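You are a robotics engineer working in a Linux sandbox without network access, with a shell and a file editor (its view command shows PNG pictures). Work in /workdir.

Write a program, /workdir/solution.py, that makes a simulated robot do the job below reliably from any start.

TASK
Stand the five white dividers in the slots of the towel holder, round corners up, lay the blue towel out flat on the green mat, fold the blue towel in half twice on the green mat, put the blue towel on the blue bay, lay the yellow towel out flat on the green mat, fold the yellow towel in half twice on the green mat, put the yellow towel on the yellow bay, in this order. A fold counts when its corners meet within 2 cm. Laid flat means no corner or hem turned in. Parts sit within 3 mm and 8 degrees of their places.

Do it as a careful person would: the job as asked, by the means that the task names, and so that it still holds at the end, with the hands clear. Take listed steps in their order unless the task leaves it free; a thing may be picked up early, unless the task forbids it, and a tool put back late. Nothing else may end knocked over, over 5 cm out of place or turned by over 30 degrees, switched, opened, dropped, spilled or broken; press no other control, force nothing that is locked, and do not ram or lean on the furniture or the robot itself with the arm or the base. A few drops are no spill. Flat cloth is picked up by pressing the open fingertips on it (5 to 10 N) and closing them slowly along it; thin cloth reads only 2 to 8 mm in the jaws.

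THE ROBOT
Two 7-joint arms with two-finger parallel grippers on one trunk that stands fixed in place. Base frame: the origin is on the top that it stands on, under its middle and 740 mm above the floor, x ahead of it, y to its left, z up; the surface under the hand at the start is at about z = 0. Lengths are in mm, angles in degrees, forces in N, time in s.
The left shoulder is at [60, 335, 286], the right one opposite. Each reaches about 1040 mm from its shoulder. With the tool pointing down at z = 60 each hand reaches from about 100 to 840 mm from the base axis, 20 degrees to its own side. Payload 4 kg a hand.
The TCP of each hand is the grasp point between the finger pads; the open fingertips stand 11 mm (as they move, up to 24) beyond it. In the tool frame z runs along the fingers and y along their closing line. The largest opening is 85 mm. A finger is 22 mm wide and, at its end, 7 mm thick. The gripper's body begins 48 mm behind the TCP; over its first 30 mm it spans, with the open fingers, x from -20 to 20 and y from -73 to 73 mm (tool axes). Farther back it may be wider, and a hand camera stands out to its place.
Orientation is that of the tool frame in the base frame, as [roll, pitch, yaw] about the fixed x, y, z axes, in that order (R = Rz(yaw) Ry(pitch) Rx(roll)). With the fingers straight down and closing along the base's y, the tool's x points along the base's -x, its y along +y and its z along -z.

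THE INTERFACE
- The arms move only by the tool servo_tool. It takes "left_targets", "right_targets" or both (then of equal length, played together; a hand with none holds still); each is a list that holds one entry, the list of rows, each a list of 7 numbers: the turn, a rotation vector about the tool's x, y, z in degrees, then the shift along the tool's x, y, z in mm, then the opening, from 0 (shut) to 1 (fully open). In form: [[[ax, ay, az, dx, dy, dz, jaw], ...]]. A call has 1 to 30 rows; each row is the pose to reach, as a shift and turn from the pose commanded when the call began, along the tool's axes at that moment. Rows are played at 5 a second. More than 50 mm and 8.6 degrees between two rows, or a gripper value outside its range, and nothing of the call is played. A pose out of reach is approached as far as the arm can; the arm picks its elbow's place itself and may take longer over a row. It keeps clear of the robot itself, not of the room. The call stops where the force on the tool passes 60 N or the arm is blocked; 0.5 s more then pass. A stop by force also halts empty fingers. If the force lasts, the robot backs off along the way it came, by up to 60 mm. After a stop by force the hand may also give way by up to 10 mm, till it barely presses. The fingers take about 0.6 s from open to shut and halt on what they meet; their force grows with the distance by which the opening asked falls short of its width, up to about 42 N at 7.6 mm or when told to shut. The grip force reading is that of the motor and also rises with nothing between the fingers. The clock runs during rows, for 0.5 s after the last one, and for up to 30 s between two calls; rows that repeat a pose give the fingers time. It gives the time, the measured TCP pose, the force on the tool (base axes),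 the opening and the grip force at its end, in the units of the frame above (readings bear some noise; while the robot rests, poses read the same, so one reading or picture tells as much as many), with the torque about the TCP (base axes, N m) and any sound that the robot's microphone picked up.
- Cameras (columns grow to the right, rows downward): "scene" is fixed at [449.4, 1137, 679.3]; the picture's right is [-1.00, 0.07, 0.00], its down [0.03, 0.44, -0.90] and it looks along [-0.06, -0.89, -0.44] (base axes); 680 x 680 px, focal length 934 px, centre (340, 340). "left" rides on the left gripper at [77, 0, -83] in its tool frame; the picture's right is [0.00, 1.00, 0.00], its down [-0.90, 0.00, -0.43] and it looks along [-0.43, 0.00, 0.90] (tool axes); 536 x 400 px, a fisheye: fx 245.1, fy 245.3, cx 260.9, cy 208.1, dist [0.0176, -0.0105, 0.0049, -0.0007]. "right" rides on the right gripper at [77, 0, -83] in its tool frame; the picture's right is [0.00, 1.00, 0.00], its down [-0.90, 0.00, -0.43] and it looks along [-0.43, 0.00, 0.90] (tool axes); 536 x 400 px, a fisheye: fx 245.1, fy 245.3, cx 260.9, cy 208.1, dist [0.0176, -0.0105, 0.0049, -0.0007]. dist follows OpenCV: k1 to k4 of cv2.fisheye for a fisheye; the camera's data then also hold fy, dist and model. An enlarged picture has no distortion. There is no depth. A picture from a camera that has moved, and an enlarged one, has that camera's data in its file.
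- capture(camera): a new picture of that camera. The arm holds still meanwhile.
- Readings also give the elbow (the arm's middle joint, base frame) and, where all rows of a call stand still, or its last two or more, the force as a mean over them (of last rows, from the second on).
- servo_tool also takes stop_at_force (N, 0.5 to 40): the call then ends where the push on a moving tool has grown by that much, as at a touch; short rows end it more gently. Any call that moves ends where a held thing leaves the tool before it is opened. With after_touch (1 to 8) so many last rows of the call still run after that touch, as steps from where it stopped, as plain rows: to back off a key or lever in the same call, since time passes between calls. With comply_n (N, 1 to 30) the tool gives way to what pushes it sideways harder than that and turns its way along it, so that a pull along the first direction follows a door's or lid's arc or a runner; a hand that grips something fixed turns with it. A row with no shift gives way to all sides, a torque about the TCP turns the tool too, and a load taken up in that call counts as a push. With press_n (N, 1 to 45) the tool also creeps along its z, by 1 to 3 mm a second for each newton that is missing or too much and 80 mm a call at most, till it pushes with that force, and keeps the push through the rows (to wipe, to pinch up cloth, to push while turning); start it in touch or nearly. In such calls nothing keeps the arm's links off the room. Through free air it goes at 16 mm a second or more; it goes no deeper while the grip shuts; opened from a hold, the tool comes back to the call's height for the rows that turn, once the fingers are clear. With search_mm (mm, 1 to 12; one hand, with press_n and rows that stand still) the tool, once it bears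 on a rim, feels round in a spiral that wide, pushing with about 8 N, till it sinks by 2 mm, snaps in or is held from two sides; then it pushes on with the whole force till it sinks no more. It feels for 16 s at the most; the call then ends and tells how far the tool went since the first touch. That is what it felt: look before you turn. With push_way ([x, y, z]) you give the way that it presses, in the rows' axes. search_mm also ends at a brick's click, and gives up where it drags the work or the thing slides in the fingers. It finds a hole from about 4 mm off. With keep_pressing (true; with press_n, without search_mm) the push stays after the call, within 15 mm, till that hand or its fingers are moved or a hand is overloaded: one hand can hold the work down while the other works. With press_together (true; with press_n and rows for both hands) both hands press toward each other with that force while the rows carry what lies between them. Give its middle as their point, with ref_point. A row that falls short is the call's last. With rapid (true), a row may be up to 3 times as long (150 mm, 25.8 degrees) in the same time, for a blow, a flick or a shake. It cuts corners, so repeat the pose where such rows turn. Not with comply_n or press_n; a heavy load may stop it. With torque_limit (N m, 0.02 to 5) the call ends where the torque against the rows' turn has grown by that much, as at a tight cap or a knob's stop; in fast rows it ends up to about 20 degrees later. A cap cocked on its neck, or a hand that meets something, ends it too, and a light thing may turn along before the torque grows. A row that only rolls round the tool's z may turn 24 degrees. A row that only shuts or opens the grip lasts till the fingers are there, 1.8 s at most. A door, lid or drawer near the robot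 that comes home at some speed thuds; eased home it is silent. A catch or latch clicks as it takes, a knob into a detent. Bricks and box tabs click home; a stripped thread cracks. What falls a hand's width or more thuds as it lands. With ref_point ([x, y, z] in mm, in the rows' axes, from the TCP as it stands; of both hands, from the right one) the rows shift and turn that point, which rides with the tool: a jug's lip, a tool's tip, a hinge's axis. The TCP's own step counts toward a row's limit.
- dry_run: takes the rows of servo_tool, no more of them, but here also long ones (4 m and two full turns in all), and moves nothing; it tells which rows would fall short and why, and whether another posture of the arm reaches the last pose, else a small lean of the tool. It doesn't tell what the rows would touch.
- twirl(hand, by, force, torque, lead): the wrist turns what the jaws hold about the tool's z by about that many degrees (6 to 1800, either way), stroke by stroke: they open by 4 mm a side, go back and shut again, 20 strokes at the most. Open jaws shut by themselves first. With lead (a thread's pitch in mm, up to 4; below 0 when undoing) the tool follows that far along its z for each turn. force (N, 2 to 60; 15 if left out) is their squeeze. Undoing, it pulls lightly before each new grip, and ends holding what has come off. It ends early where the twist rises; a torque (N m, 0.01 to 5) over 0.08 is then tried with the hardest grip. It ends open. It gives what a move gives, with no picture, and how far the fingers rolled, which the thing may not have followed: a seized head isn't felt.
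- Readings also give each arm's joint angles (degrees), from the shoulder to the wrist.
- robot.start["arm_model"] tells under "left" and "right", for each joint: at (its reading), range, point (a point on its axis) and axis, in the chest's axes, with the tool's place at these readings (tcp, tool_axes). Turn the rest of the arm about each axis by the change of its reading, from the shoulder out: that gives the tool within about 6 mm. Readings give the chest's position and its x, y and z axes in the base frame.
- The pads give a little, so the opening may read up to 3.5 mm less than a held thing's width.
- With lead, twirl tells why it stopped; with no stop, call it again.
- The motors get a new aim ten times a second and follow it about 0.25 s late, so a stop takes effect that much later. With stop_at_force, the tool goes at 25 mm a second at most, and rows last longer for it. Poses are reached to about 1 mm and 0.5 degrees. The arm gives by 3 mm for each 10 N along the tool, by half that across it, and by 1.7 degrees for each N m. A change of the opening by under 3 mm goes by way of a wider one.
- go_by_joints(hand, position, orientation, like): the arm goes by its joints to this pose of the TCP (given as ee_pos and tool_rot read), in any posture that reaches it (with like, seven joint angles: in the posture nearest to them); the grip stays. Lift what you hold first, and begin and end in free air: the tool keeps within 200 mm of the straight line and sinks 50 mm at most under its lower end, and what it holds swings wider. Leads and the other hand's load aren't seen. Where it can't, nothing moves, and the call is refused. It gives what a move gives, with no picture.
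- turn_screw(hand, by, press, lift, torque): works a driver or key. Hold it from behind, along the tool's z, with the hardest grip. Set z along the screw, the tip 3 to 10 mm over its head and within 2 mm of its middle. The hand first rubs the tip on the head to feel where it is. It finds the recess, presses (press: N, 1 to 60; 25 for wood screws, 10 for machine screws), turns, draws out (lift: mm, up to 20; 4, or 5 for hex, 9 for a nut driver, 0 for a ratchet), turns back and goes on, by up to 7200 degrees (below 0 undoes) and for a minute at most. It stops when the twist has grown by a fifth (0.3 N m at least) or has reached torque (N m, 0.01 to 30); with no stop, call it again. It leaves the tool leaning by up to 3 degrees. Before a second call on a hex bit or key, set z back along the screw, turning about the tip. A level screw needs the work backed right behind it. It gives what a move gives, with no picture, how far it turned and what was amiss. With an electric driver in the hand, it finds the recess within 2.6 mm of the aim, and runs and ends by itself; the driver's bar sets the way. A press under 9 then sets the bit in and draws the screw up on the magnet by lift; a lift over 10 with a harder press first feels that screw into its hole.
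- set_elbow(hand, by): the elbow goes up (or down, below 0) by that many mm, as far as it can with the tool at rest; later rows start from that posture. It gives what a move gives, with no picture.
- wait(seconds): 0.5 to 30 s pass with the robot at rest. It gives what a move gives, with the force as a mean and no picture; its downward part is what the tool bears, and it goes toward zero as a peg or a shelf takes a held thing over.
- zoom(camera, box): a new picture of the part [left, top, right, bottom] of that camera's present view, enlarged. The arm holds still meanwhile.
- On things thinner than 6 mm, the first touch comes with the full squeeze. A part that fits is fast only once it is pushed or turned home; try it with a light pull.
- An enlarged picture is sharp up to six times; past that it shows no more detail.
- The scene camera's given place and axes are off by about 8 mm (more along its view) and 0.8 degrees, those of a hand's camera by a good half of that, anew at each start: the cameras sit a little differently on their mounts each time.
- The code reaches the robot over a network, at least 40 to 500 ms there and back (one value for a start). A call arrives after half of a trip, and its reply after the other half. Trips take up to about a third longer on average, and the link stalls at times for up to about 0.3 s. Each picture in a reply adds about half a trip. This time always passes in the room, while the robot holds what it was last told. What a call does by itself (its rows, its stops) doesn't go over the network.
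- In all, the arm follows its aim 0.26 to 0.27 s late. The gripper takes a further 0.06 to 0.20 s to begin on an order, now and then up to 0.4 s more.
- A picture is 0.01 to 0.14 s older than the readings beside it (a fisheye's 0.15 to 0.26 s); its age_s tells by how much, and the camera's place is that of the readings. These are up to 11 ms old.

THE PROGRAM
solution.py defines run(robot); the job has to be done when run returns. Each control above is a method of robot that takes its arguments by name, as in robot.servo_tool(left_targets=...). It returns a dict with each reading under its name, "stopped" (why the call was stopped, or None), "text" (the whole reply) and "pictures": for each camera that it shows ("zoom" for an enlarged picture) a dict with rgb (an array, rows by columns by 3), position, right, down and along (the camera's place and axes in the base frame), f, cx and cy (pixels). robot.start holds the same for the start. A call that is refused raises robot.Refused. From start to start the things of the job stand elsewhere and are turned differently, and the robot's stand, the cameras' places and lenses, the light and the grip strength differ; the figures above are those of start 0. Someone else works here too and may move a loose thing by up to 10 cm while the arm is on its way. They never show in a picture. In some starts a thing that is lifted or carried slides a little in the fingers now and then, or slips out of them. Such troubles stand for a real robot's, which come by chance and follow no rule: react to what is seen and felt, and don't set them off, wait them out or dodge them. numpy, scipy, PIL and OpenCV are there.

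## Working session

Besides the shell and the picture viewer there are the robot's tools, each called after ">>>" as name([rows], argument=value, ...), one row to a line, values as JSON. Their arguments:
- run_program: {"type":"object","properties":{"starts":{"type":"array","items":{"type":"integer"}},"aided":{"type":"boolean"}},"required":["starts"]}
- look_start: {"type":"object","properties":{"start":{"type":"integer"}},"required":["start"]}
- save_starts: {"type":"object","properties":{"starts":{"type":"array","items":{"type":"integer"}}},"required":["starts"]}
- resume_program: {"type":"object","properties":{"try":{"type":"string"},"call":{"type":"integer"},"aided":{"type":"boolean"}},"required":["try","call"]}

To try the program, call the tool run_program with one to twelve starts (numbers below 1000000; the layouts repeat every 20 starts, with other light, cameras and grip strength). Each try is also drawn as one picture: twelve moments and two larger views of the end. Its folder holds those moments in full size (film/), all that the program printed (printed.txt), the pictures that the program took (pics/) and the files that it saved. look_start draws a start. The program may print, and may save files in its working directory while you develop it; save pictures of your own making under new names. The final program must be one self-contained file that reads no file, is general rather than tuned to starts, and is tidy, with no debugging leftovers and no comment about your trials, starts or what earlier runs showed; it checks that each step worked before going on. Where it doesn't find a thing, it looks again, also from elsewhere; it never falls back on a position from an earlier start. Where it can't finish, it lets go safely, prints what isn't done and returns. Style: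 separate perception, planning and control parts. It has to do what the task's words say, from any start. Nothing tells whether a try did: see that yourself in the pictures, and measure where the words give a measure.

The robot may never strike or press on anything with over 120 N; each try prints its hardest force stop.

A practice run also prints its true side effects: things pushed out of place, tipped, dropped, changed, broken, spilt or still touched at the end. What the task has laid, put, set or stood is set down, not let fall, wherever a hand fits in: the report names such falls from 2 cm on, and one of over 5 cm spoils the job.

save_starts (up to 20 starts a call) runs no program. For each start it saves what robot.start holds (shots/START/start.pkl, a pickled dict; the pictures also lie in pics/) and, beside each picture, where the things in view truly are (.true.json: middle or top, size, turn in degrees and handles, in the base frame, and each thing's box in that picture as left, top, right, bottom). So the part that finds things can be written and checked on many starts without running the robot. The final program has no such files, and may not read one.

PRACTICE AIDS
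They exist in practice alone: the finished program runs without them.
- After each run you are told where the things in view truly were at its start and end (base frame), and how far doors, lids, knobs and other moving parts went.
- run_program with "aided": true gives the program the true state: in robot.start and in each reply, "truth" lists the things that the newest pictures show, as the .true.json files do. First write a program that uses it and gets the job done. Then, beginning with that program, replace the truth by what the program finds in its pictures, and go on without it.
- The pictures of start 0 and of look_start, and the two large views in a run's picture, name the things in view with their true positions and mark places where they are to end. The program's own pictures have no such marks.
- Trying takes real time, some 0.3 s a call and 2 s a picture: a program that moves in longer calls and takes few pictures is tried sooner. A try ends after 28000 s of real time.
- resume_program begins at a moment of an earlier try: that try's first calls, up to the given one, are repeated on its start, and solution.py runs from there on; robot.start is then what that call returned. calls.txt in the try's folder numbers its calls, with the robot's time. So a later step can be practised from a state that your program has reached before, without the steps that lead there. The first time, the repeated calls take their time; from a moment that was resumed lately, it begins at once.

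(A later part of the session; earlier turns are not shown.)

View /workdir/pics/sheet.jpg

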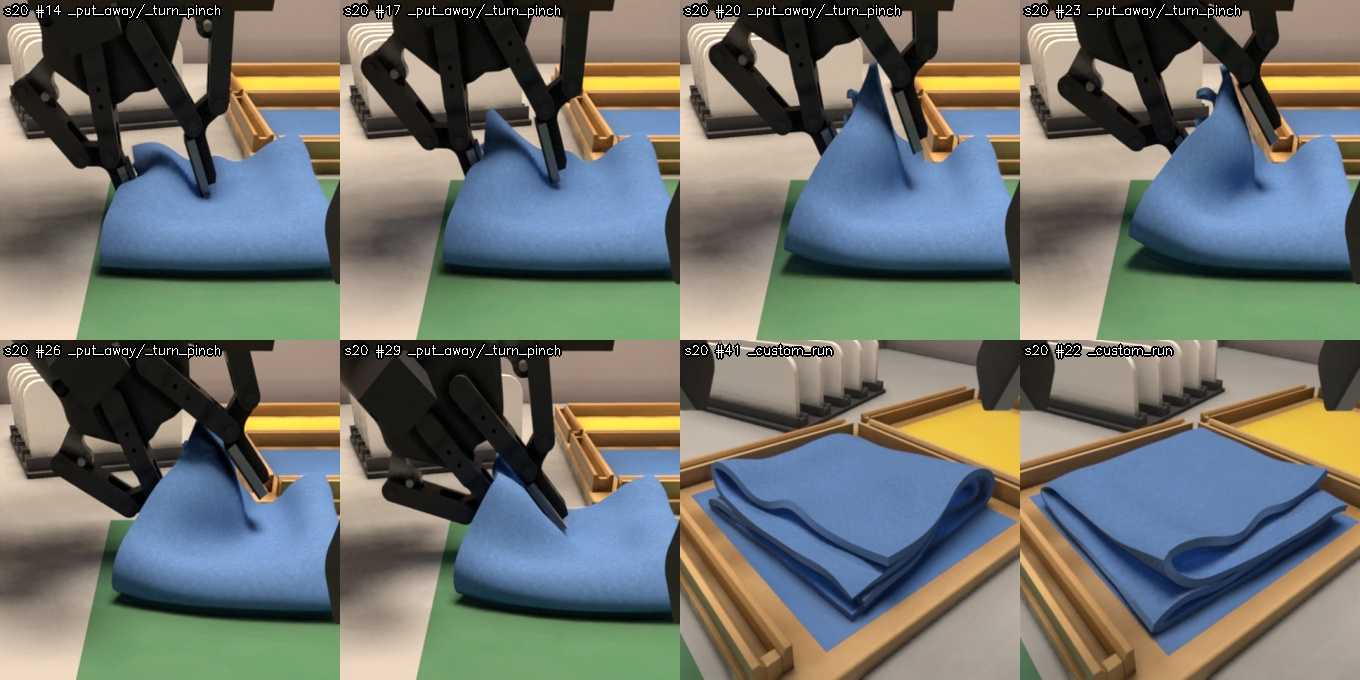

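```bash
cd /workdir && wc -l src/*.py && cat src/a_head.py src/b_perception.py
```

```text
  141 src/a_head.py
  364 src/b_perception.py
  198 src/c_planning.py
  124 src/d_control.py
  412 src/e_job.py
 1239 total
"""Stand five dividers in the towel holder, then spread, fold and put away two towels.

Parts: geometry, perception (pictures to places), planning (places to hand paths), control (paths
to the robot) and the job that ties them together. Lengths are in mm, angles in degrees, forces in N.
"""
from contextlib import suppress
from dataclasses import dataclass
from itertools import permutations

import cv2
import numpy as np
from scipy import ndimage
from scipy.optimize import least_squares
from scipy.signal import find_peaks
from scipy.spatial.transform import Rotation
from scipy.stats import siegelslopes

# The robot.
HANDS = ("left", "right")
SIDE = {"left": 1, "right": -1}
SHOULDER = {hand: np.array([60.0, 335.0 * side, 286.0]) for hand, side in SIDE.items()}
TOOL_DOWN = np.diag([-1.0, 1.0, -1.0])
WRIST_TO_TCP = 310.0
WRIST_NEAREST = 250.0
WRIST_RANGE = 166.0
OPEN = 85.0
FINGER_THICKNESS = 7.0
TRAVEL_Z = 190.0

# The sizes of the things.
DIVIDER_LENGTH, DIVIDER_HEIGHT, DIVIDER_RADIUS = 160.0, 75.0, 16.0
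STAND_FLOOR, STAND_PITCH = 6.0, 42.0
HOLDER_FLOOR, HOLDER_RAIL = 12.0, 26.0
TOWEL_SIDE, LAYER = 278.0, 6.0

# The holder in its own frame: x runs from its open front to its back, y from yellow to blue.
BAYS = {"blue": (0.0, 98.0), "yellow": (0.0, -98.0)}
BAY_PAINT = np.array([164.0, 150.0])
BOARD_MIDDLE, BOARD_SIZE = np.array([10.0, 0.0]), np.array([208.0, 412.0])
SLOTS = ((7.0, -196.0, 0.0), (103.0, -98.0, 90.0), (7.0, 0.0, 0.0),
         (103.0, 98.0, 90.0), (7.0, 196.0, 0.0))


class Setback(Exception):
    """A step did not work out; the caller may try again."""


# ---------------------------------------------------------------------------------------------
# Geometry
# ---------------------------------------------------------------------------------------------

def length(vector):
    return np.linalg.norm(vector, axis=-1)


def unit(vector):
    return vector / (length(vector)[..., None] + 1e-9)


def way(angle):
    return np.array([np.cos(np.radians(angle)), np.sin(np.radians(angle))])


def heading(vector):
    return np.degrees(np.arctan2(vector[1], vector[0]))


def nearest_angle(angle, to, period=360.0):
    return to + (angle - to + period / 2) % period - period / 2


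def box_distance(points, size):
    """Signed distance of points from the rim of a box about the origin, negative inside."""
    return (np.abs(points) - np.asarray(size) / 2).max(axis=-1)


@dataclass
class Frame:
    """A place on the table and the heading of its x axis."""
    origin: np.ndarray
    angle: float = 0.0

    @property
    def axes(self):
        return np.array([way(self.angle), way(self.angle + 90)])

    def world(self, points):
        return self.origin + np.asarray(points, float) @ self.axes

    def local(self, points):
        return (np.asarray(points, float) - self.origin) @ self.axes.T

    def child(self, x, y, angle=0.0):
        return Frame(self.world([x, y]), self.angle + angle)


def off_board(places, holder):
    """How far places lie outside the holder's board."""
    return box_distance(holder.local(places) - BOARD_MIDDLE, BOARD_SIZE)


# A hand's pose is an array that can be interpolated: the TCP, the yaw about the vertical (not
# wrapped, as the wrist has end stops), the lean of the fingers as a level vector, the opening.
XY, XYZ, Z, YAW, LEAN, JAW = slice(0, 2), slice(0, 3), 2, 3, slice(4, 6), 6


def pose(xy, z, yaw, jaw, lean=(0.0, 0.0)):
    return np.array([*xy, z, yaw, *lean, jaw], float)


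def altered(q, shift=(0.0, 0.0), rise=0.0, jaw=None):
    return pose(q[XY] + shift, q[Z] + rise, q[YAW], q[JAW] if jaw is None else jaw, q[LEAN])


def swing(lean):
    return Rotation.from_rotvec([lean[1], -lean[0], 0.0], degrees=True).as_matrix()


def tool_axes(q):
    return swing(q[LEAN]) @ Rotation.from_euler("z", q[YAW], degrees=True).as_matrix() @ TOOL_DOWN


def pose_from_axes(tcp, axes, yaw_near, jaw):
    fingers = axes[:, 2]
    lean = np.degrees(np.arctan2(length(fingers[:2]), -fingers[2])) * way(heading(fingers))
    yaw = heading((swing(lean).T @ axes @ TOOL_DOWN)[:, 0])
    return pose(tcp[:2], tcp[2], nearest_angle(yaw, yaw_near), jaw, lean)


def pose_with(tool_point, xy, z, yaw, jaw, lean=(0.0, 0.0)):
    """The pose that brings a point given in the tool's frame to a place."""
    q = pose(xy, z, yaw, jaw, lean)
    q[XYZ] -= tool_axes(q) @ tool_point
    return q


def tip_reach(jaw):
    """How far the fingertips stand beyond the TCP; they swing on links of 57 mm."""
    return np.sqrt(57.0 ** 2 - (jaw / 2 - 6.0) ** 2) - 32.8


# ---------------------------------------------------------------------------------------------
# Perception
# ---------------------------------------------------------------------------------------------

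@dataclass
class Mount:
    """A hand camera's place and axes (right, down, along as columns) in its tool's frame."""
    place: np.ndarray
    axes: np.ndarray

    def corrected(self, error):
        turn = Rotation.from_rotvec(error[3:6], degrees=True).as_matrix()
        return Mount(self.place + error[:3], self.axes @ turn)


@dataclass
class Plan:
    """A picture redrawn to scale on a level plane; rows run along the frame's y."""
    rgb: np.ndarray
    seen: np.ndarray
    frame: Frame
    xs: np.ndarray
    ys: np.ndarray

    def world(self, pixels):
        step = self.xs[1] - self.xs[0]
        return self.frame.world(np.asarray(pixels) * step + [self.xs[0], self.ys[0]])

    def places(self):
        return self.frame.world(np.dstack(np.meshgrid(self.xs, self.ys)))


class View:
    """An undistorted picture of a hand camera, placed by the pose of its tool."""

    def __init__(self, picture, hand_pose, mount):
        self.rgb = without_cast(picture["rgb"].astype(np.float32))
        self.focal = picture["f"]
        self.centre = np.array([picture["cx"], picture["cy"]])
        self.pose = hand_pose
        self.eye, self.axes = self.camera(mount)
        self.seen = self._beside_gripper()

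    def camera(self, mount):
        tool = tool_axes(self.pose)
        return self.pose[XYZ] + tool @ mount.place, tool @ mount.axes

    def pixels(self, points):
        local = (points - self.eye) @ self.axes
        return self.centre + self.focal * local[..., :2] / np.maximum(local[..., 2:], 1.0)

    def on_level(self, pixels, z, mount=None):
        eye, axes = self.camera(mount) if mount else (self.eye, self.axes)
        rays = np.c_[(pixels - self.centre) / self.focal, np.ones(len(pixels))] @ axes.T
        return eye[:2] + rays[:, :2] * ((z - eye[2]) / rays[:, 2:])

    def plan(self, frame, half, z, step=1.0):
        xs, ys = (np.arange(-reach, reach + step / 2, step) for reach in half)
        places = frame.world(np.dstack(np.meshgrid(xs, ys)))
        where = self.pixels(np.dstack([places, np.full(places.shape[:2], z)])).astype(np.float32)
        seen = cv2.remap(self.seen, where, None, cv2.INTER_NEAREST) > 0
        return Plan(cv2.remap(self.rgb, where, None, cv2.INTER_LINEAR), seen, frame, xs, ys)

    def _beside_gripper(self):
        pad, tip = self.pose[JAW] / 2, tip_reach(self.pose[JAW])
        finger = [(14, pad - 3, tip + 4), (14, pad + 12, tip + 4),
                  (16, pad - 3, tip - 42), (16, pad + 20, tip - 42)]
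        links = [(21, pad - 2, tip - 40), (21, pad + 24, tip - 40), (23, 74, -90), (23, 0, -90)]
        palm = [(22, 0, -58), (22, 40, -58), (42, 0, -110), (42, 42, -110)]
        seen = np.zeros(self.rgb.shape[:2], np.uint8)
        seen[2:-2, 2:-2] = 1
        for part in (finger, links, palm):
            for side in (1, -1):
                points = np.array([(x * s, y * side, z) for x, y, z in part for s in (1, -1)])
                pixels = self.pixels(self.pose[XYZ] + points @ tool_axes(self.pose).T)
                cv2.fillConvexPoly(seen, cv2.convexHull(np.round(pixels).astype(np.int32)), 0)
        return seen


def chroma(rgb):
    """Red and blue against green, as logarithms, which shade leaves as they are."""
    logs = np.log(rgb + 2.0)
    return logs[..., 0] - logs[..., 1], logs[..., 2] - logs[..., 1]


def without_cast(rgb):
    """The picture with its colours scaled so that the table is grey."""
    small = cv2.resize(rgb, (96, 96), interpolation=cv2.INTER_AREA)
    red, blue = chroma(small)
    grey = (np.hypot(red - 0.06, blue + 0.06) < 0.17) & (small[..., 1] > 70)
    if grey.mean() < 0.03:
        return rgb
    return rgb * np.exp([-np.median(red[grey]), 0, -np.median(blue[grey])]).astype(np.float32)


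def has_colour(rgb, colour):
    red, blue = chroma(rgb)
    tests = {"green": (red < -0.2) & (blue < 0.0),
             "blue": (blue > 0.13) & (red < -0.12),
             "yellow": (blue < -0.55) & (red > -0.2) & (red < 0.02 - 0.35 * blue),
             "wood": (red > 0.07) & (blue < -0.12) & (blue > -0.5),
             "grey": np.hypot(red, blue) < 0.13}
    return tests[colour] & (rgb.max(axis=-1) > 20)


def colour_mask(picture, colour):
    return has_colour(cv2.GaussianBlur(picture.rgb, (0, 0), 1.0), colour) & (picture.seen > 0)


def outlines(mask, least_area):
    """The outer contours of a mask's patches in pixels, the largest first."""
    found = cv2.findContours(mask.astype(np.uint8), cv2.RETR_EXTERNAL, cv2.CHAIN_APPROX_NONE)[0]
    found = sorted(found, key=cv2.contourArea, reverse=True)
    return [c[:, 0].astype(np.float32) for c in found if cv2.contourArea(c) >= least_area]


def morphed(mask, operation, size):
    disc = cv2.getStructuringElement(cv2.MORPH_ELLIPSE, (size, size))
    return cv2.morphologyEx(mask.astype(np.uint8), operation, disc) > 0


def bounding_box(points, angle_near=0.0):
    """The frame and the size of the smallest rectangle round the points."""
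    middle, _, angle = cv2.minAreaRect(points.astype(np.float32))
    frame = Frame(np.array(middle), nearest_angle(angle, angle_near, 90.0))
    return frame, np.ptp(frame.local(points), axis=0)


def colour_border(view, inside, outside):
    """Where one colour meets another in a view, to a fraction of a pixel."""
    found = [np.zeros((0, 2))]
    steps = np.linspace(-4.0, 4.0, 17)
    for contour in outlines(colour_mask(view, inside), 500):
        along = unit(np.roll(contour, -4, axis=0) - np.roll(contour, 4, axis=0))
        outward = np.c_[-along[:, 1], along[:, 0]]
        where = (contour[:, None] + outward[:, None] * steps[:, None]).astype(np.float32)
        profile = cv2.remap(view.rgb, where, None, cv2.INTER_LINEAR)
        first, last = profile[:, :2].mean(axis=1), profile[:, -2:].mean(axis=1)
        change = first - last
        share = np.einsum("nkc,nc->nk", profile - last[:, None], change)
        share /= length(change)[:, None] ** 2 + 1e-6
        offset = (share[:, 1:] + share[:, :-1]).mean(axis=1) * 4.0 - 4.0
        clean = has_colour(first, inside) & has_colour(last, outside)
        clean &= cv2.remap(view.seen, where, None, cv2.INTER_NEAREST).all(axis=1)
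        found.append((contour + outward * offset[:, None])[clean][::3])
    return np.vstack(found)


def overview(view, z):
    return view.plan(Frame(view.eye[:2]), (460, 460), z, step=2.0)


def find_mat(views):
    """The mat's rough frame and size from the green in these views."""
    points = []
    for view in views:
        plan = overview(view, 0.0)
        points += [plan.world(c) for c in outlines(colour_mask(plan, "green"), 2500)[:1]]
    return bounding_box(np.vstack(points)) if points else None


def calibrate(views, mount, mat, size):
    """Fit a camera's mount together with the mat's frame and size to the mat's edges."""
    borders = [colour_border(view, "green", "grey") for view in views]
    if sum(len(border) > 60 for border in borders) < 3:
        raise Setback("too little of the mat's edge is in view")

    def misfit(x):
        frame, trial = Frame(x[6:8], x[8]), mount.corrected(x)
        edge = [box_distance(frame.local(view.on_level(border, 0.0, trial)), x[9:])
                for view, border in zip(views, borders)]
        return np.concatenate(edge + [x[:3] / 20, x[3:6] / 3])

    x = np.r_[np.zeros(6), mat.origin, mat.angle, size]
    for scale in (8.0, 2.0, 0.5):
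        fit = least_squares(misfit, x, loss="cauchy", f_scale=scale)
        x = fit.x
    if np.median(np.abs(fit.fun)) > 0.8:
        raise Setback("the views of the mat do not agree")
    return mount.corrected(x), Frame(x[6:8], x[8]), x[9:]


def find_holder(view):
    """The holder's frame, from a blue and a yellow patch that lie side by side in wood."""
    plan = overview(view, HOLDER_FLOOR)
    middles = {colour: [bounding_box(plan.world(c))[0].origin
                        for c in outlines(colour_mask(plan, colour), 2000)] for colour in BAYS}
    for blue in middles["blue"]:
        for yellow in middles["yellow"]:
            if abs(length(blue - yellow) - 2 * BAYS["blue"][1]) < 40:
                holder = fit_holder(view, Frame((blue + yellow) / 2, heading(blue - yellow) - 90))
                if holder:
                    return holder
    return None


def fit_holder(view, guess):
    """The holder's frame fitted to the edges of its painted bays, or None if they do not fit."""
    edges = {colour: view.on_level(colour_border(view, colour, "wood"), HOLDER_FLOOR)
             for colour in BAYS}
    if sum(map(len, edges.values())) < 80:
        return None

    def in_bays(x):
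        return np.vstack([Frame(x[:2], x[2]).local(edges[c]) - BAYS[c] for c in BAYS])

    x = np.r_[guess.origin, guess.angle]
    for scale in (10.0, 2.0, 0.5):
        fit = least_squares(lambda x: box_distance(in_bays(x), BAY_PAINT), x,
                            loss="cauchy", f_scale=scale)
        x = fit.x
    fitting = np.abs(fit.fun) < 1.5
    on_sides = (np.abs(in_bays(x)) - BAY_PAINT / 2).argmax(axis=1)[fitting]
    if fitting.mean() < 0.6 or np.bincount(on_sides, minlength=2).min() < 20:
        return None
    return Frame(x[:2], x[2])


def find_stand(view):
    """The frame of the black divider stand, with x along its slots and away from the robot."""
    plan = overview(view, 2 * STAND_FLOOR)
    smooth = cv2.GaussianBlur(plan.rgb, (0, 0), 1.0)
    bright = smooth.max(axis=2)
    table = np.percentile(bright[colour_mask(plan, "grey")], 70)
    dark = (bright < 0.55 * table) & (np.hypot(*chroma(smooth)) < 0.25) & plan.seen
    dark = morphed(morphed(dark, cv2.MORPH_OPEN, 3), cv2.MORPH_CLOSE, 21)
    for contour in outlines(dark, 4000):
        frame, size = bounding_box(plan.world(contour))
        if size.min() > 120 and size.max() < 235:
            within = box_distance(frame.local(plan.places()), size) < -15
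            slope_y, slope_x = np.gradient(bright)
            across = np.degrees(np.angle(((slope_x + 1j * slope_y)[within] ** 2).sum())) / 2
            return Frame(frame.origin, nearest_angle(across + 90, 0.0, 180.0))
    return None


def white_band(profile, ys, table):
    """The two sides of the white band nearest the middle of a colour profile, or None."""
    white = ndimage.gaussian_filter1d(profile[:, 2], 1.0)
    slope = np.gradient(white)
    bands = []
    for rise in find_peaks(slope, 0.02 * table)[0]:
        for fall in find_peaks(-slope, 0.02 * table)[0]:
            if not 4.0 < ys[fall] - ys[rise] < 20.0 or rise < 8 or fall > len(ys) - 9:
                continue
            inside = white[rise + 4:fall - 3].min()
            contrast = inside - max(white[rise - 8:rise - 3].mean(), white[fall + 4:fall + 9].mean())
            tint = np.hypot(*chroma(profile[rise + 4:fall - 3].mean(axis=0)))
            if inside > 0.62 * table and contrast > 0.1 * table and tint < 0.2:
                bands.append((ys[rise], ys[fall]))
    return min(bands, key=lambda band: abs(sum(band)), default=None)


def find_top_edge(view, guess, z):
    """The frame of an upright divider near a guess, seen edge-on from above its +x end."""
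    step = 0.25
    plan = view.plan(guess, (115, 27), z, step)
    white, table = plan.rgb[..., 2], np.median(view.rgb[..., 1])
    bands = {x: white_band(plan.rgb[:, np.abs(plan.xs - x) < 5].mean(axis=1), plan.ys, table)
             for x in range(-15, 60, 10)}
    stations = [x for x, band in bands.items() if band]
    if len(stations) < 6:
        return None
    middles = [np.mean(bands[x]) for x in stations]
    line = tuple(siegelslopes(middles, stations))
    if np.median(np.abs(np.polyval(line, stations) - middles)) > 0.6:
        return None
    rows = (np.polyval(line, plan.xs) - plan.ys[0]) / step
    along = ndimage.map_coordinates(ndimage.uniform_filter(white, (11, 1)),
                                    [rows, np.arange(len(rows))], order=1, mode="nearest")
    fall = -ndimage.gaussian_filter1d(along, 2.0, order=1)
    fall[(plan.xs < 55) | ~plan.seen[len(plan.ys) // 2]] = 0.0
    edge = guess.child(0.0, line[1], np.degrees(np.arctan(line[0])))
    first = np.flatnonzero(fall >= 0.6 * fall.max())[0]
    end = edge.world([plan.xs[first + fall[first:first + 8].argmax()], 0.0])
    end = view.on_level(view.pixels(np.array([[*end, z]])), z - DIVIDER_RADIUS)[0]
    return edge.child(edge.local(end)[0] - DIVIDER_LENGTH / 2, 0.0)


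@dataclass
class Corner(Frame):
    """A tip of a towel's outline, facing inward; the less its doubt, the more like a true corner."""
    doubt: float = 0.0


class Cloth:
    """A towel's outline on the table: points 1 mm apart, counter-clockwise."""

    def __init__(self, plan, contour):
        points = plan.world(contour)
        hidden = morphed(~plan.seen, cv2.MORPH_DILATE, 9)
        hidden[[0, -1]] = hidden[:, [0, -1]] = True
        hidden = hidden[contour[:, 1].astype(int), contour[:, 0].astype(int)]
        self.area = cv2.contourArea(points.astype(np.float32), oriented=True)
        if self.area < 0:
            points, hidden, self.area = points[::-1], hidden[::-1], -self.area
        points = ndimage.gaussian_filter1d(points, 1.2, axis=0, mode="wrap")
        run = np.r_[0.0, np.cumsum(length(np.diff(points, axis=0)))]
        even = np.arange(0.0, run[-1])
        self.points = np.c_[np.interp(even, run, points[:, 0]), np.interp(even, run, points[:, 1])]
        self.hidden = np.interp(even, run, hidden) > 0
        moments = cv2.moments(self.points.astype(np.float32))
        self.middle = np.array([moments["m10"], moments["m01"]]) / moments["m00"]

    def corners(self):
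        """The outline's sharp outward points, the most corner-like first."""
        ahead = unit(np.roll(self.points, -12, axis=0) - self.points)
        behind = unit(self.points - np.roll(self.points, 12, axis=0))
        turn = np.degrees(np.angle((ahead @ [1, 1j]) / (behind @ [1, 1j] + 1e-9)))
        peaks = (turn == ndimage.maximum_filter1d(turn, 31, mode="wrap")) & (turn > 35)
        peaks &= ~ndimage.maximum_filter1d(self.hidden, 61, mode="wrap")
        return sorted(map(self._corner, np.flatnonzero(peaks)), key=lambda c: c.doubt)

    def _corner(self, index):
        tip = self.points[index]
        sides, bends, gaps = [], [], []
        for sense in (1, -1):
            side = self.points.take(index + sense * np.arange(4, 42), axis=0, mode="wrap")
            direction = np.linalg.svd(side - side.mean(axis=0))[2][0]
            direction *= np.sign(direction @ (side[-1] - side[0]))
            normal = np.array([-direction[1], direction[0]])
            sides.append(heading(direction))
            bends.append(np.std(side @ normal))
            gaps.append(abs((tip - side.mean(axis=0)) @ normal))
        angle = (sides[1] - sides[0]) % 360
        doubt = abs(angle - 85) / 15 + max(bends) + max(gaps) / 3
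        return Corner(tip, sides[0] + angle / 2, doubt)

    def rim(self, near, onward=0):
        """The outline's point so many mm on from a place, and the way into the cloth there."""
        index = length(self.points - near).argmin() + int(onward)
        before, here, after = self.points.take(index + np.array([-16, 0, 16]), axis=0, mode="wrap")
        return Frame(here, heading(after - before) + 90)

    def quad(self, angle):
        """The outline's four outermost points: near right, far right, far left, near left."""
        frame, _ = bounding_box(self.points, angle)
        local = frame.local(self.points)
        return self.points[[(local @ d).argmax() for d in ((-1, -1), (1, -1), (1, 1), (-1, 1))]]

    def is_neat(self, folds, angle):
        """Whether this is the outline of the towel lying flat, or evenly folded so many times."""
        _, size = bounding_box(self.points, angle)
        quad = self.quad(angle)
        wanted = TOWEL_SIDE / np.array([(1, 1), (2, 1), (2, 2)][folds])
        diagonals = length(quad[:2] - quad[2:]) - length(wanted)
        excess, share = size - wanted, self.area / wanted.prod()
        print("neat", folds, excess, diagonals, share * 100)
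        if folds:
            return excess.min() > -10 and excess.max() < 15 and diagonals.min() > -25 and share > 0.88
        return np.abs(excess).max() < 14 and diagonals.min() > -19 and share > 0.955


def find_cloth(view, colour, z, holder=None):
    """The largest patch of a towel's colour in a view, leaving out the holder if one is given."""
    reach = min(400.0, view.eye[2])
    plan = view.plan(Frame(view.eye[:2]), (reach, reach), z)
    mask = colour_mask(plan, colour)
    if holder:
        mask &= off_board(plan.places(), holder) > 0
    found = outlines(morphed(mask, cv2.MORPH_OPEN, 3), 2500)
    return Cloth(plan, found[0]) if found else None
```

```bash
cd /workdir && cat src/c_planning.py src/d_control.py
```

```text
# ---------------------------------------------------------------------------------------------
# Planning
# ---------------------------------------------------------------------------------------------

DIVIDER_HELD = 72.0      # from the TCP down to the lower edge of a freshly gripped divider
DIVIDER_JAW = 26.0       # fits between the dividers in their stand


@dataclass
class Pinch:
    """How to take up an edge: how deep, how hard to press and how far the fingers lean at most."""
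    layers: int
    depth: float
    press: float
    lean: float


CORNER_PINCH = Pinch(1, 42.0, 8.0, 5.0)
EDGE_PINCH = Pinch(1, 38.0, 8.0, 5.0)
INSET = 42
END_PINCH = Pinch(2, 38.0, 8.0, 10.0)
STACK_PINCH = Pinch(4, 60.0, 7.0, 20.0)
BY_EDGE = False
CORNER_LAID = 42.0
BEYOND = {'left': 11.0, 'right': 6.0}
LAY_LEAN, LAY_RISE = 25.0, 12.0
FOLD_SHIFT = 8.0
EDGE_LAID, END_LAID = 38.0, 34.0
END_BIAS = 0.42
STACK_WAY, STACK_BIAS = 180.0, 22.0
ARC = 0.38
BAY_TOUCH, BAY_END, BAY_Z = 66.0, -14.0, 30.0
RELEASE = ((4, 32, 50), (4, 32, 50), (-30, 38, 50))
TRAIL = (*[(-180, 310)] * 5, (-120, 245), (78, 72))


def yaw_for(hand, xy, yaw, wanted, period=180.0):
    """Among the yaws that repeat with this period, the nearest to `wanted` that the wrist allows."""
    middle = heading(xy - SHOULDER[hand][:2]) + 180.0 * SIDE[hand]
    options = nearest_angle(yaw, middle, period) + period * np.array([-1, 0, 1])
    best = min(options, key=lambda y: (max(abs(y - middle), WRIST_RANGE), abs(y - wanted)))
    return np.clip(best, middle - WRIST_RANGE, middle + WRIST_RANGE)


def within_reach(hand, q):
    """Lean the hand about its fingertips where the wrist would come too near its shoulder."""
    tip = np.array([0.0, 0.0, tip_reach(q[JAW])])
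    place = q[XYZ] + tool_axes(q) @ tip
    toward = unit(SHOULDER[hand][:2] - q[XY])
    for _ in range(6):
        wrist = q[XYZ] - WRIST_TO_TCP * tool_axes(q)[:, 2]
        lack = WRIST_NEAREST - length(wrist - SHOULDER[hand])
        if lack < 0.5:
            break
        lean = q[LEAN] + toward * np.degrees(lack / WRIST_TO_TCP)
        q = pose_with(tip, place[:2], place[2], q[YAW], q[JAW], lean)
    return q


def rows_through(start, waypoints, step):
    """Rows that lead the hands together through waypoints, each a dict of hand to pose."""
    rows, here = [], dict(start)
    for waypoint in waypoints:
        there = {**here, **waypoint}
        count = 1
        for hand in there:
            change = there[hand] - here[hand]
            turn = np.hypot(change[YAW], length(change[LEAN]))
            turn += 0.4 * min(abs(change[YAW]), length(change[LEAN]))
            count = max(count, length(change[XYZ]) / step, turn / 7.6, abs(change[JAW]) / 12.0)
        for share in np.linspace(0.0, 1.0, int(np.ceil(count)) + 1)[1:]:
            rows.append({h: here[h] + (there[h] - here[h]) * share for h in there})
        here = there
    return rows


def together(paths):
    """Waypoints from equally long lists of poses, one list for each hand."""
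    return [dict(zip(paths, poses)) for poses in zip(*paths.values())]


def rest_pose(hand):
    return pose(SHOULDER[hand][:2] + [400.0, 50.0 * SIDE[hand]], 270.0, 135.0 * SIDE[hand], OPEN)


def overhead_pose(mount, xy, height, yaw, pitch=13.0, jaw=OPEN):
    """The camera straight above a place, pitched so that the open fingers stay out of the way."""
    return pose_with(mount.place, xy, height, yaw, jaw, pitch * way(yaw + 180))


def calibration_poses(hand, mount, mat):
    """Views of the mat that differ in place, height and yaw."""
    side = SIDE[hand]
    views = ((0, 190, 430, 90, 4), (60, -60, 290, 120, 25), (-40, 20, 440, 180, 10),
             (130, 30, 330, 200, 30), (0, 120, 400, 270, 25), (10, -90, 380, 250, 20))
    return [overhead_pose(mount, mat.origin + [x, y * side], z, yaw * side, pitch)
            for x, y, z, yaw, pitch in views]


def divider_pose(frame, bottom, jaw, tilt=0.0, shift=0.0):
    """The hand on a divider whose +x bottom corner is at this height, that end tilted down."""
    corner = np.array([DIVIDER_LENGTH / 2, 0.0, DIVIDER_HELD])
    return pose_with(corner, frame.world([DIVIDER_LENGTH / 2 + shift, 0.0]), bottom,
                     frame.angle - 180.0, jaw, -tilt * way(frame.angle))


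@dataclass
class Hold:
    """A hand at a point of a towel's edge, its jaws closing along the way into the cloth."""
    edge: np.ndarray
    inward: float
    yaw: float

    def finger_at(self, finger, depth, z, jaw, lean=0.0):
        """The inner (+1) or outer (-1) fingertip this far inside the edge, leaning inward."""
        side = finger * np.sign(way(self.yaw + 90) @ way(self.inward))
        tip = np.array([0.0, side * jaw / 2, tip_reach(jaw)])
        return pose_with(tip, self.edge + depth * way(self.inward), z, self.yaw, jaw,
                         lean * way(self.inward))


def pinch_path(hold, pinch):
    """The inner fingertip rests on the cloth while the outer one slides in under the edge."""
    top, path = pinch.layers * LAYER, []
    for jaw in np.r_[np.ones(3), np.linspace(1.0, 0.0, 15), np.zeros(2)] * (pinch.depth + 10.0):
        gap = max(jaw, top - LAYER)
        lean = min(pinch.lean, np.degrees(np.arcsin(0.8 * top / (gap + FINGER_THICKNESS))))
        path.append(altered(hold.finger_at(1, pinch.depth, top + 1, gap, lean), jaw=jaw))
    return path


def laying_path(hold, depth, layers_below):
    """Lay a held edge down leaning, open, and draw the lower finger out from under it."""
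    z = layers_below * LAYER + FINGER_THICKNESS * np.sin(np.radians(LAY_LEAN)) + LAY_RISE
    return [hold.finger_at(-1, inside, z + rise, jaw, LAY_LEAN) for inside, rise, jaw in
            ((depth, 3, 0.0), (depth - 3, 0, 30.0), (depth - 6, 0, 30.0), (-10, 3, 30.0))]


def abreast(track, x, z, width, yaws):
    """Both hands, shut, side by side across a track."""
    return {hand: pose(track.world([x, SIDE[hand] * width / 2]), z, yaws[hand], 0.0) for hand in HANDS}


def arc(start, end):
    """The way of an edge that is folded over: low enough not to drag the half that stays."""
    span = length(end[XY] - start[XY])
    shares = (1 - np.cos(np.linspace(0.0, np.pi, 25)[1:])) / 2
    heights = np.abs(np.sin(np.pi * shares)) ** 0.8
    return [altered(start + (end - start) * share, rise=ARC * span * height)
            for share, height in zip(shares, heights)]


def has_room(rim, holder):
    """Whether a hand can pinch at a place of a towel's rim without touching the holder."""
    hand = [(x, y) for x in (-55.0, 10.0, 80.0) for y in (-28.0, 28.0)]
    return off_board(rim.world(hand), holder).min() > 0


def cloth_side(corner, other_end):
    """+1 or -1 by the side the cloth lies on if an edge can run from a corner to a place, else 0."""
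    spread = nearest_angle(corner.angle - heading(other_end - corner.origin), 0.0)
    return int(np.sign(spread)) if 10 < abs(spread) < 72 else 0


def free_edge(cloth, ahead, holder):
    """The corners of a whole edge, one for each hand, and its side (-1 near, +1 far); or None."""
    edges = []
    for left, right in permutations([c for c in cloth.corners() if has_room(c, holder)], 2):
        edge = Frame(left.origin, heading(right.origin - left.origin))
        span, side = length(right.origin - left.origin), cloth_side(left, right.origin)
        askew = abs(nearest_angle(edge.angle + 90 - ahead, 0.0))
        if askew < 75 and -42 < span - TOWEL_SIDE < 15 and side * cloth_side(right, left.origin) < 0:
            bow = max(abs(edge.local(cloth.rim(left.origin, side * run).origin)[1])
                      for run in range(20, int(span), 20))
            doubt = left.doubt + right.doubt + abs(span - TOWEL_SIDE) / 10 + bow / 4
            if doubt < 11:
                edges.append((doubt + askew / 30 - 1.5 * side, ({"left": left, "right": right}, -side)))
    return min(edges, key=lambda edge: edge[0])[1] if edges else None


def quad_corner(quad, index):
    """The frame of a quadrangle's corner, facing inward."""
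    sides = unit(quad[[index - 1, (index + 1) % 4]] - quad[index])
    return Frame(quad[index], heading(sides.sum(axis=0)))


def rim_beside_tail(kite, held):
    """A place on the rim well off the diagonal that runs from the held corner to the far one."""
    tail = length(kite.points - held).argmax()
    rim = kite.points.take(tail + np.arange(220), axis=0, mode="wrap")
    aside = -Frame(rim[0], heading(held - rim[0])).local(rim)[:, 1]
    return kite.rim(rim[np.argmax(aside >= min(72.0, aside.max() - 22))])


def hold_on(hand, rim, wanted_yaw, period=180.0):
    return Hold(rim.origin, rim.angle, yaw_for(hand, rim.origin, rim.angle - 90, wanted_yaw, period))


# ---------------------------------------------------------------------------------------------
# Control
# ---------------------------------------------------------------------------------------------

class Arms:
    """The two arms with their grippers and cameras."""

    def __init__(self, robot):
        self.robot = robot
        self.reading = robot.start
        self.jaw = {hand: min(OPEN, self.opening(hand)) for hand in HANDS}
        self.lens = {hand: robot.start["pictures"][hand] for hand in HANDS}
        self.mount = {}
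        for hand, lens in self.lens.items():
            q = self.pose(hand)
            camera = np.column_stack([lens["right"], lens["down"], lens["along"]])
            self.mount[hand] = Mount(tool_axes(q).T @ (lens["position"] - q[XYZ]),
                                     tool_axes(q).T @ camera)

    def pose(self, hand):
        tcp = np.array(self.reading[f"{hand}_ee_pos"], float)
        axes = Rotation.from_euler("xyz", self.reading[f"{hand}_tool_rot"], degrees=True)
        wrist = self.reading[f"{hand}_joint angles"][6]
        yaw_near = heading(tcp - SHOULDER[hand]) + SIDE[hand] * (180.0 - wrist)
        return pose_from_axes(tcp, axes.as_matrix(), yaw_near, self.jaw[hand])

    def opening(self, hand):
        return self.reading[f"{hand}_opening"]

    def holds(self, hand):
        return self.jaw[hand] == 0 and self.opening(hand) > 0.9

    def move(self, waypoints, step=45.0, **options):
        """Go through the waypoints; True if a stop asked for with stop_at_force ended the move."""
        origin = {hand: self.pose(hand) for hand in HANDS if any(hand in w for w in waypoints)}
        rows = rows_through(origin, waypoints, step)
        rows = rows_through(origin, [{h: within_reach(h, q) for h, q in row.items()}
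                                     for row in rows], 49.0)
        for first in range(0, len(rows), 30):
            batch = rows[first:first + 30]
            targets = {f"{hand}_targets": [[self._row(origin[hand], row[hand]) for row in batch]]
                       for hand in origin}
            self.reading = self.robot.servo_tool(**targets, **options)
            origin = batch[-1]
            self.jaw.update({hand: q[JAW] for hand, q in origin.items()})
            stopped = self.reading["stopped"]
            if stopped and "stop_at_force" in options and "force" in stopped:
                return True
            if stopped:
                raise Setback(stopped)
        slack = 30.0 if "press_n" in options else 15.0
        for hand, goal in origin.items():
            if length(self.pose(hand)[XYZ] - goal[XYZ]) > slack:
                raise Setback(f"the {hand} hand fell short of its goal")
        return False

    def go(self, hand, *poses, **options):
        return self.move([{hand: q} for q in poses], **options)

    def travel(self, goals, height=TRAVEL_Z, **options):
        """Go to the goals, over whatever stands on the table."""
        paths = {}
        for hand, goal in goals.items():
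            here = self.pose(hand)
            twisted = abs(self.reading[f"{hand}_joint angles"][2]) > 30
            if twisted and here[Z] > TRAVEL_Z and not self.holds(hand):
                self._untwist(hand, here)
            paths[hand] = [altered(here, rise=max(0.0, height - here[Z])),
                           altered(goal, rise=max(0.0, height - goal[Z])), goal]
        self.move(together(paths), **options)

    def settle(self, hand, goal):
        """Take out what a long move has left of its error."""
        for _ in range(2):
            if np.abs(self.pose(hand)[XYZ] - goal[XYZ]).max() > 0.7:
                self.go(hand, goal, goal)

    def rest(self, *hands):
        away = [h for h in hands if length(self.pose(h)[XYZ] - rest_pose(h)[XYZ]) > 20]
        try:
            self.travel({hand: rest_pose(hand) for hand in away})
        except Setback:
            for hand in away:
                self._untwist(hand, rest_pose(hand))

    def look(self, hand, spread=35.0):
        """A view of what lies straight below the hand's camera, about `spread` degrees each way."""
        self.reading = self.robot.wait(seconds=0.5)
        q, lens, mount = self.pose(hand), self.lens[hand], self.mount[hand]
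        below = -(tool_axes(q) @ mount.axes)[2]
        off_axis = np.arctan2(length(below[:2]), below[2])
        middle = [lens["cx"], lens["cy"]] + lens["f"] * off_axis * unit(below[:2])
        size = np.array(lens["rgb"].shape[1::-1])
        half = min(lens["f"] * np.radians(spread), size.min() / 2)
        middle = np.clip(middle, half, size - half)
        box = [int(round(edge)) for edge in (*(middle - half), *(middle + half))]
        return View(self.robot.zoom(camera=hand, box=box)["pictures"]["zoom"], q, mount)

    def look_from(self, hand, xy, height, yaw=None, spread=35.0):
        yaw = 135.0 * SIDE[hand] if yaw is None else yaw
        jaw, clear = (0.0, TRAVEL_Z) if self.holds(hand) else (OPEN, 130.0)
        self.travel({hand: overhead_pose(self.mount[hand], xy, height, yaw, jaw=jaw)}, height=clear)
        return self.look(hand, spread)

    def _untwist(self, hand, goal):
        """Go to a pose by the joints, ending with the elbow straight over the arm."""
        joints = self.reading[f"{hand}_joint angles"]
        azimuth = heading(goal[XYZ] - SHOULDER[hand])
        wrist = 180.0 - SIDE[hand] * (goal[YAW] - azimuth)
        like = [-SIDE[hand] * azimuth, 20.0, 0.0, np.clip(joints[3], 60.0, 120.0), 0.0, 70.0, wrist]
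        orientation = Rotation.from_matrix(tool_axes(goal)).as_euler("xyz", degrees=True)
        with suppress(self.robot.Refused):
            self.reading = self.robot.go_by_joints(
                hand=hand, position=goal[XYZ].tolist(), orientation=orientation.tolist(),
                like=[float(angle) for angle in like])

    @staticmethod
    def _row(origin, q):
        back = tool_axes(origin).T
        turn = Rotation.from_matrix(back @ tool_axes(q)).as_rotvec(degrees=True)
        shift = back @ (q[XYZ] - origin[XYZ])
        return [float(v) for v in (*turn, *shift, np.clip(q[JAW] / OPEN, 0.0, 1.0))]
```

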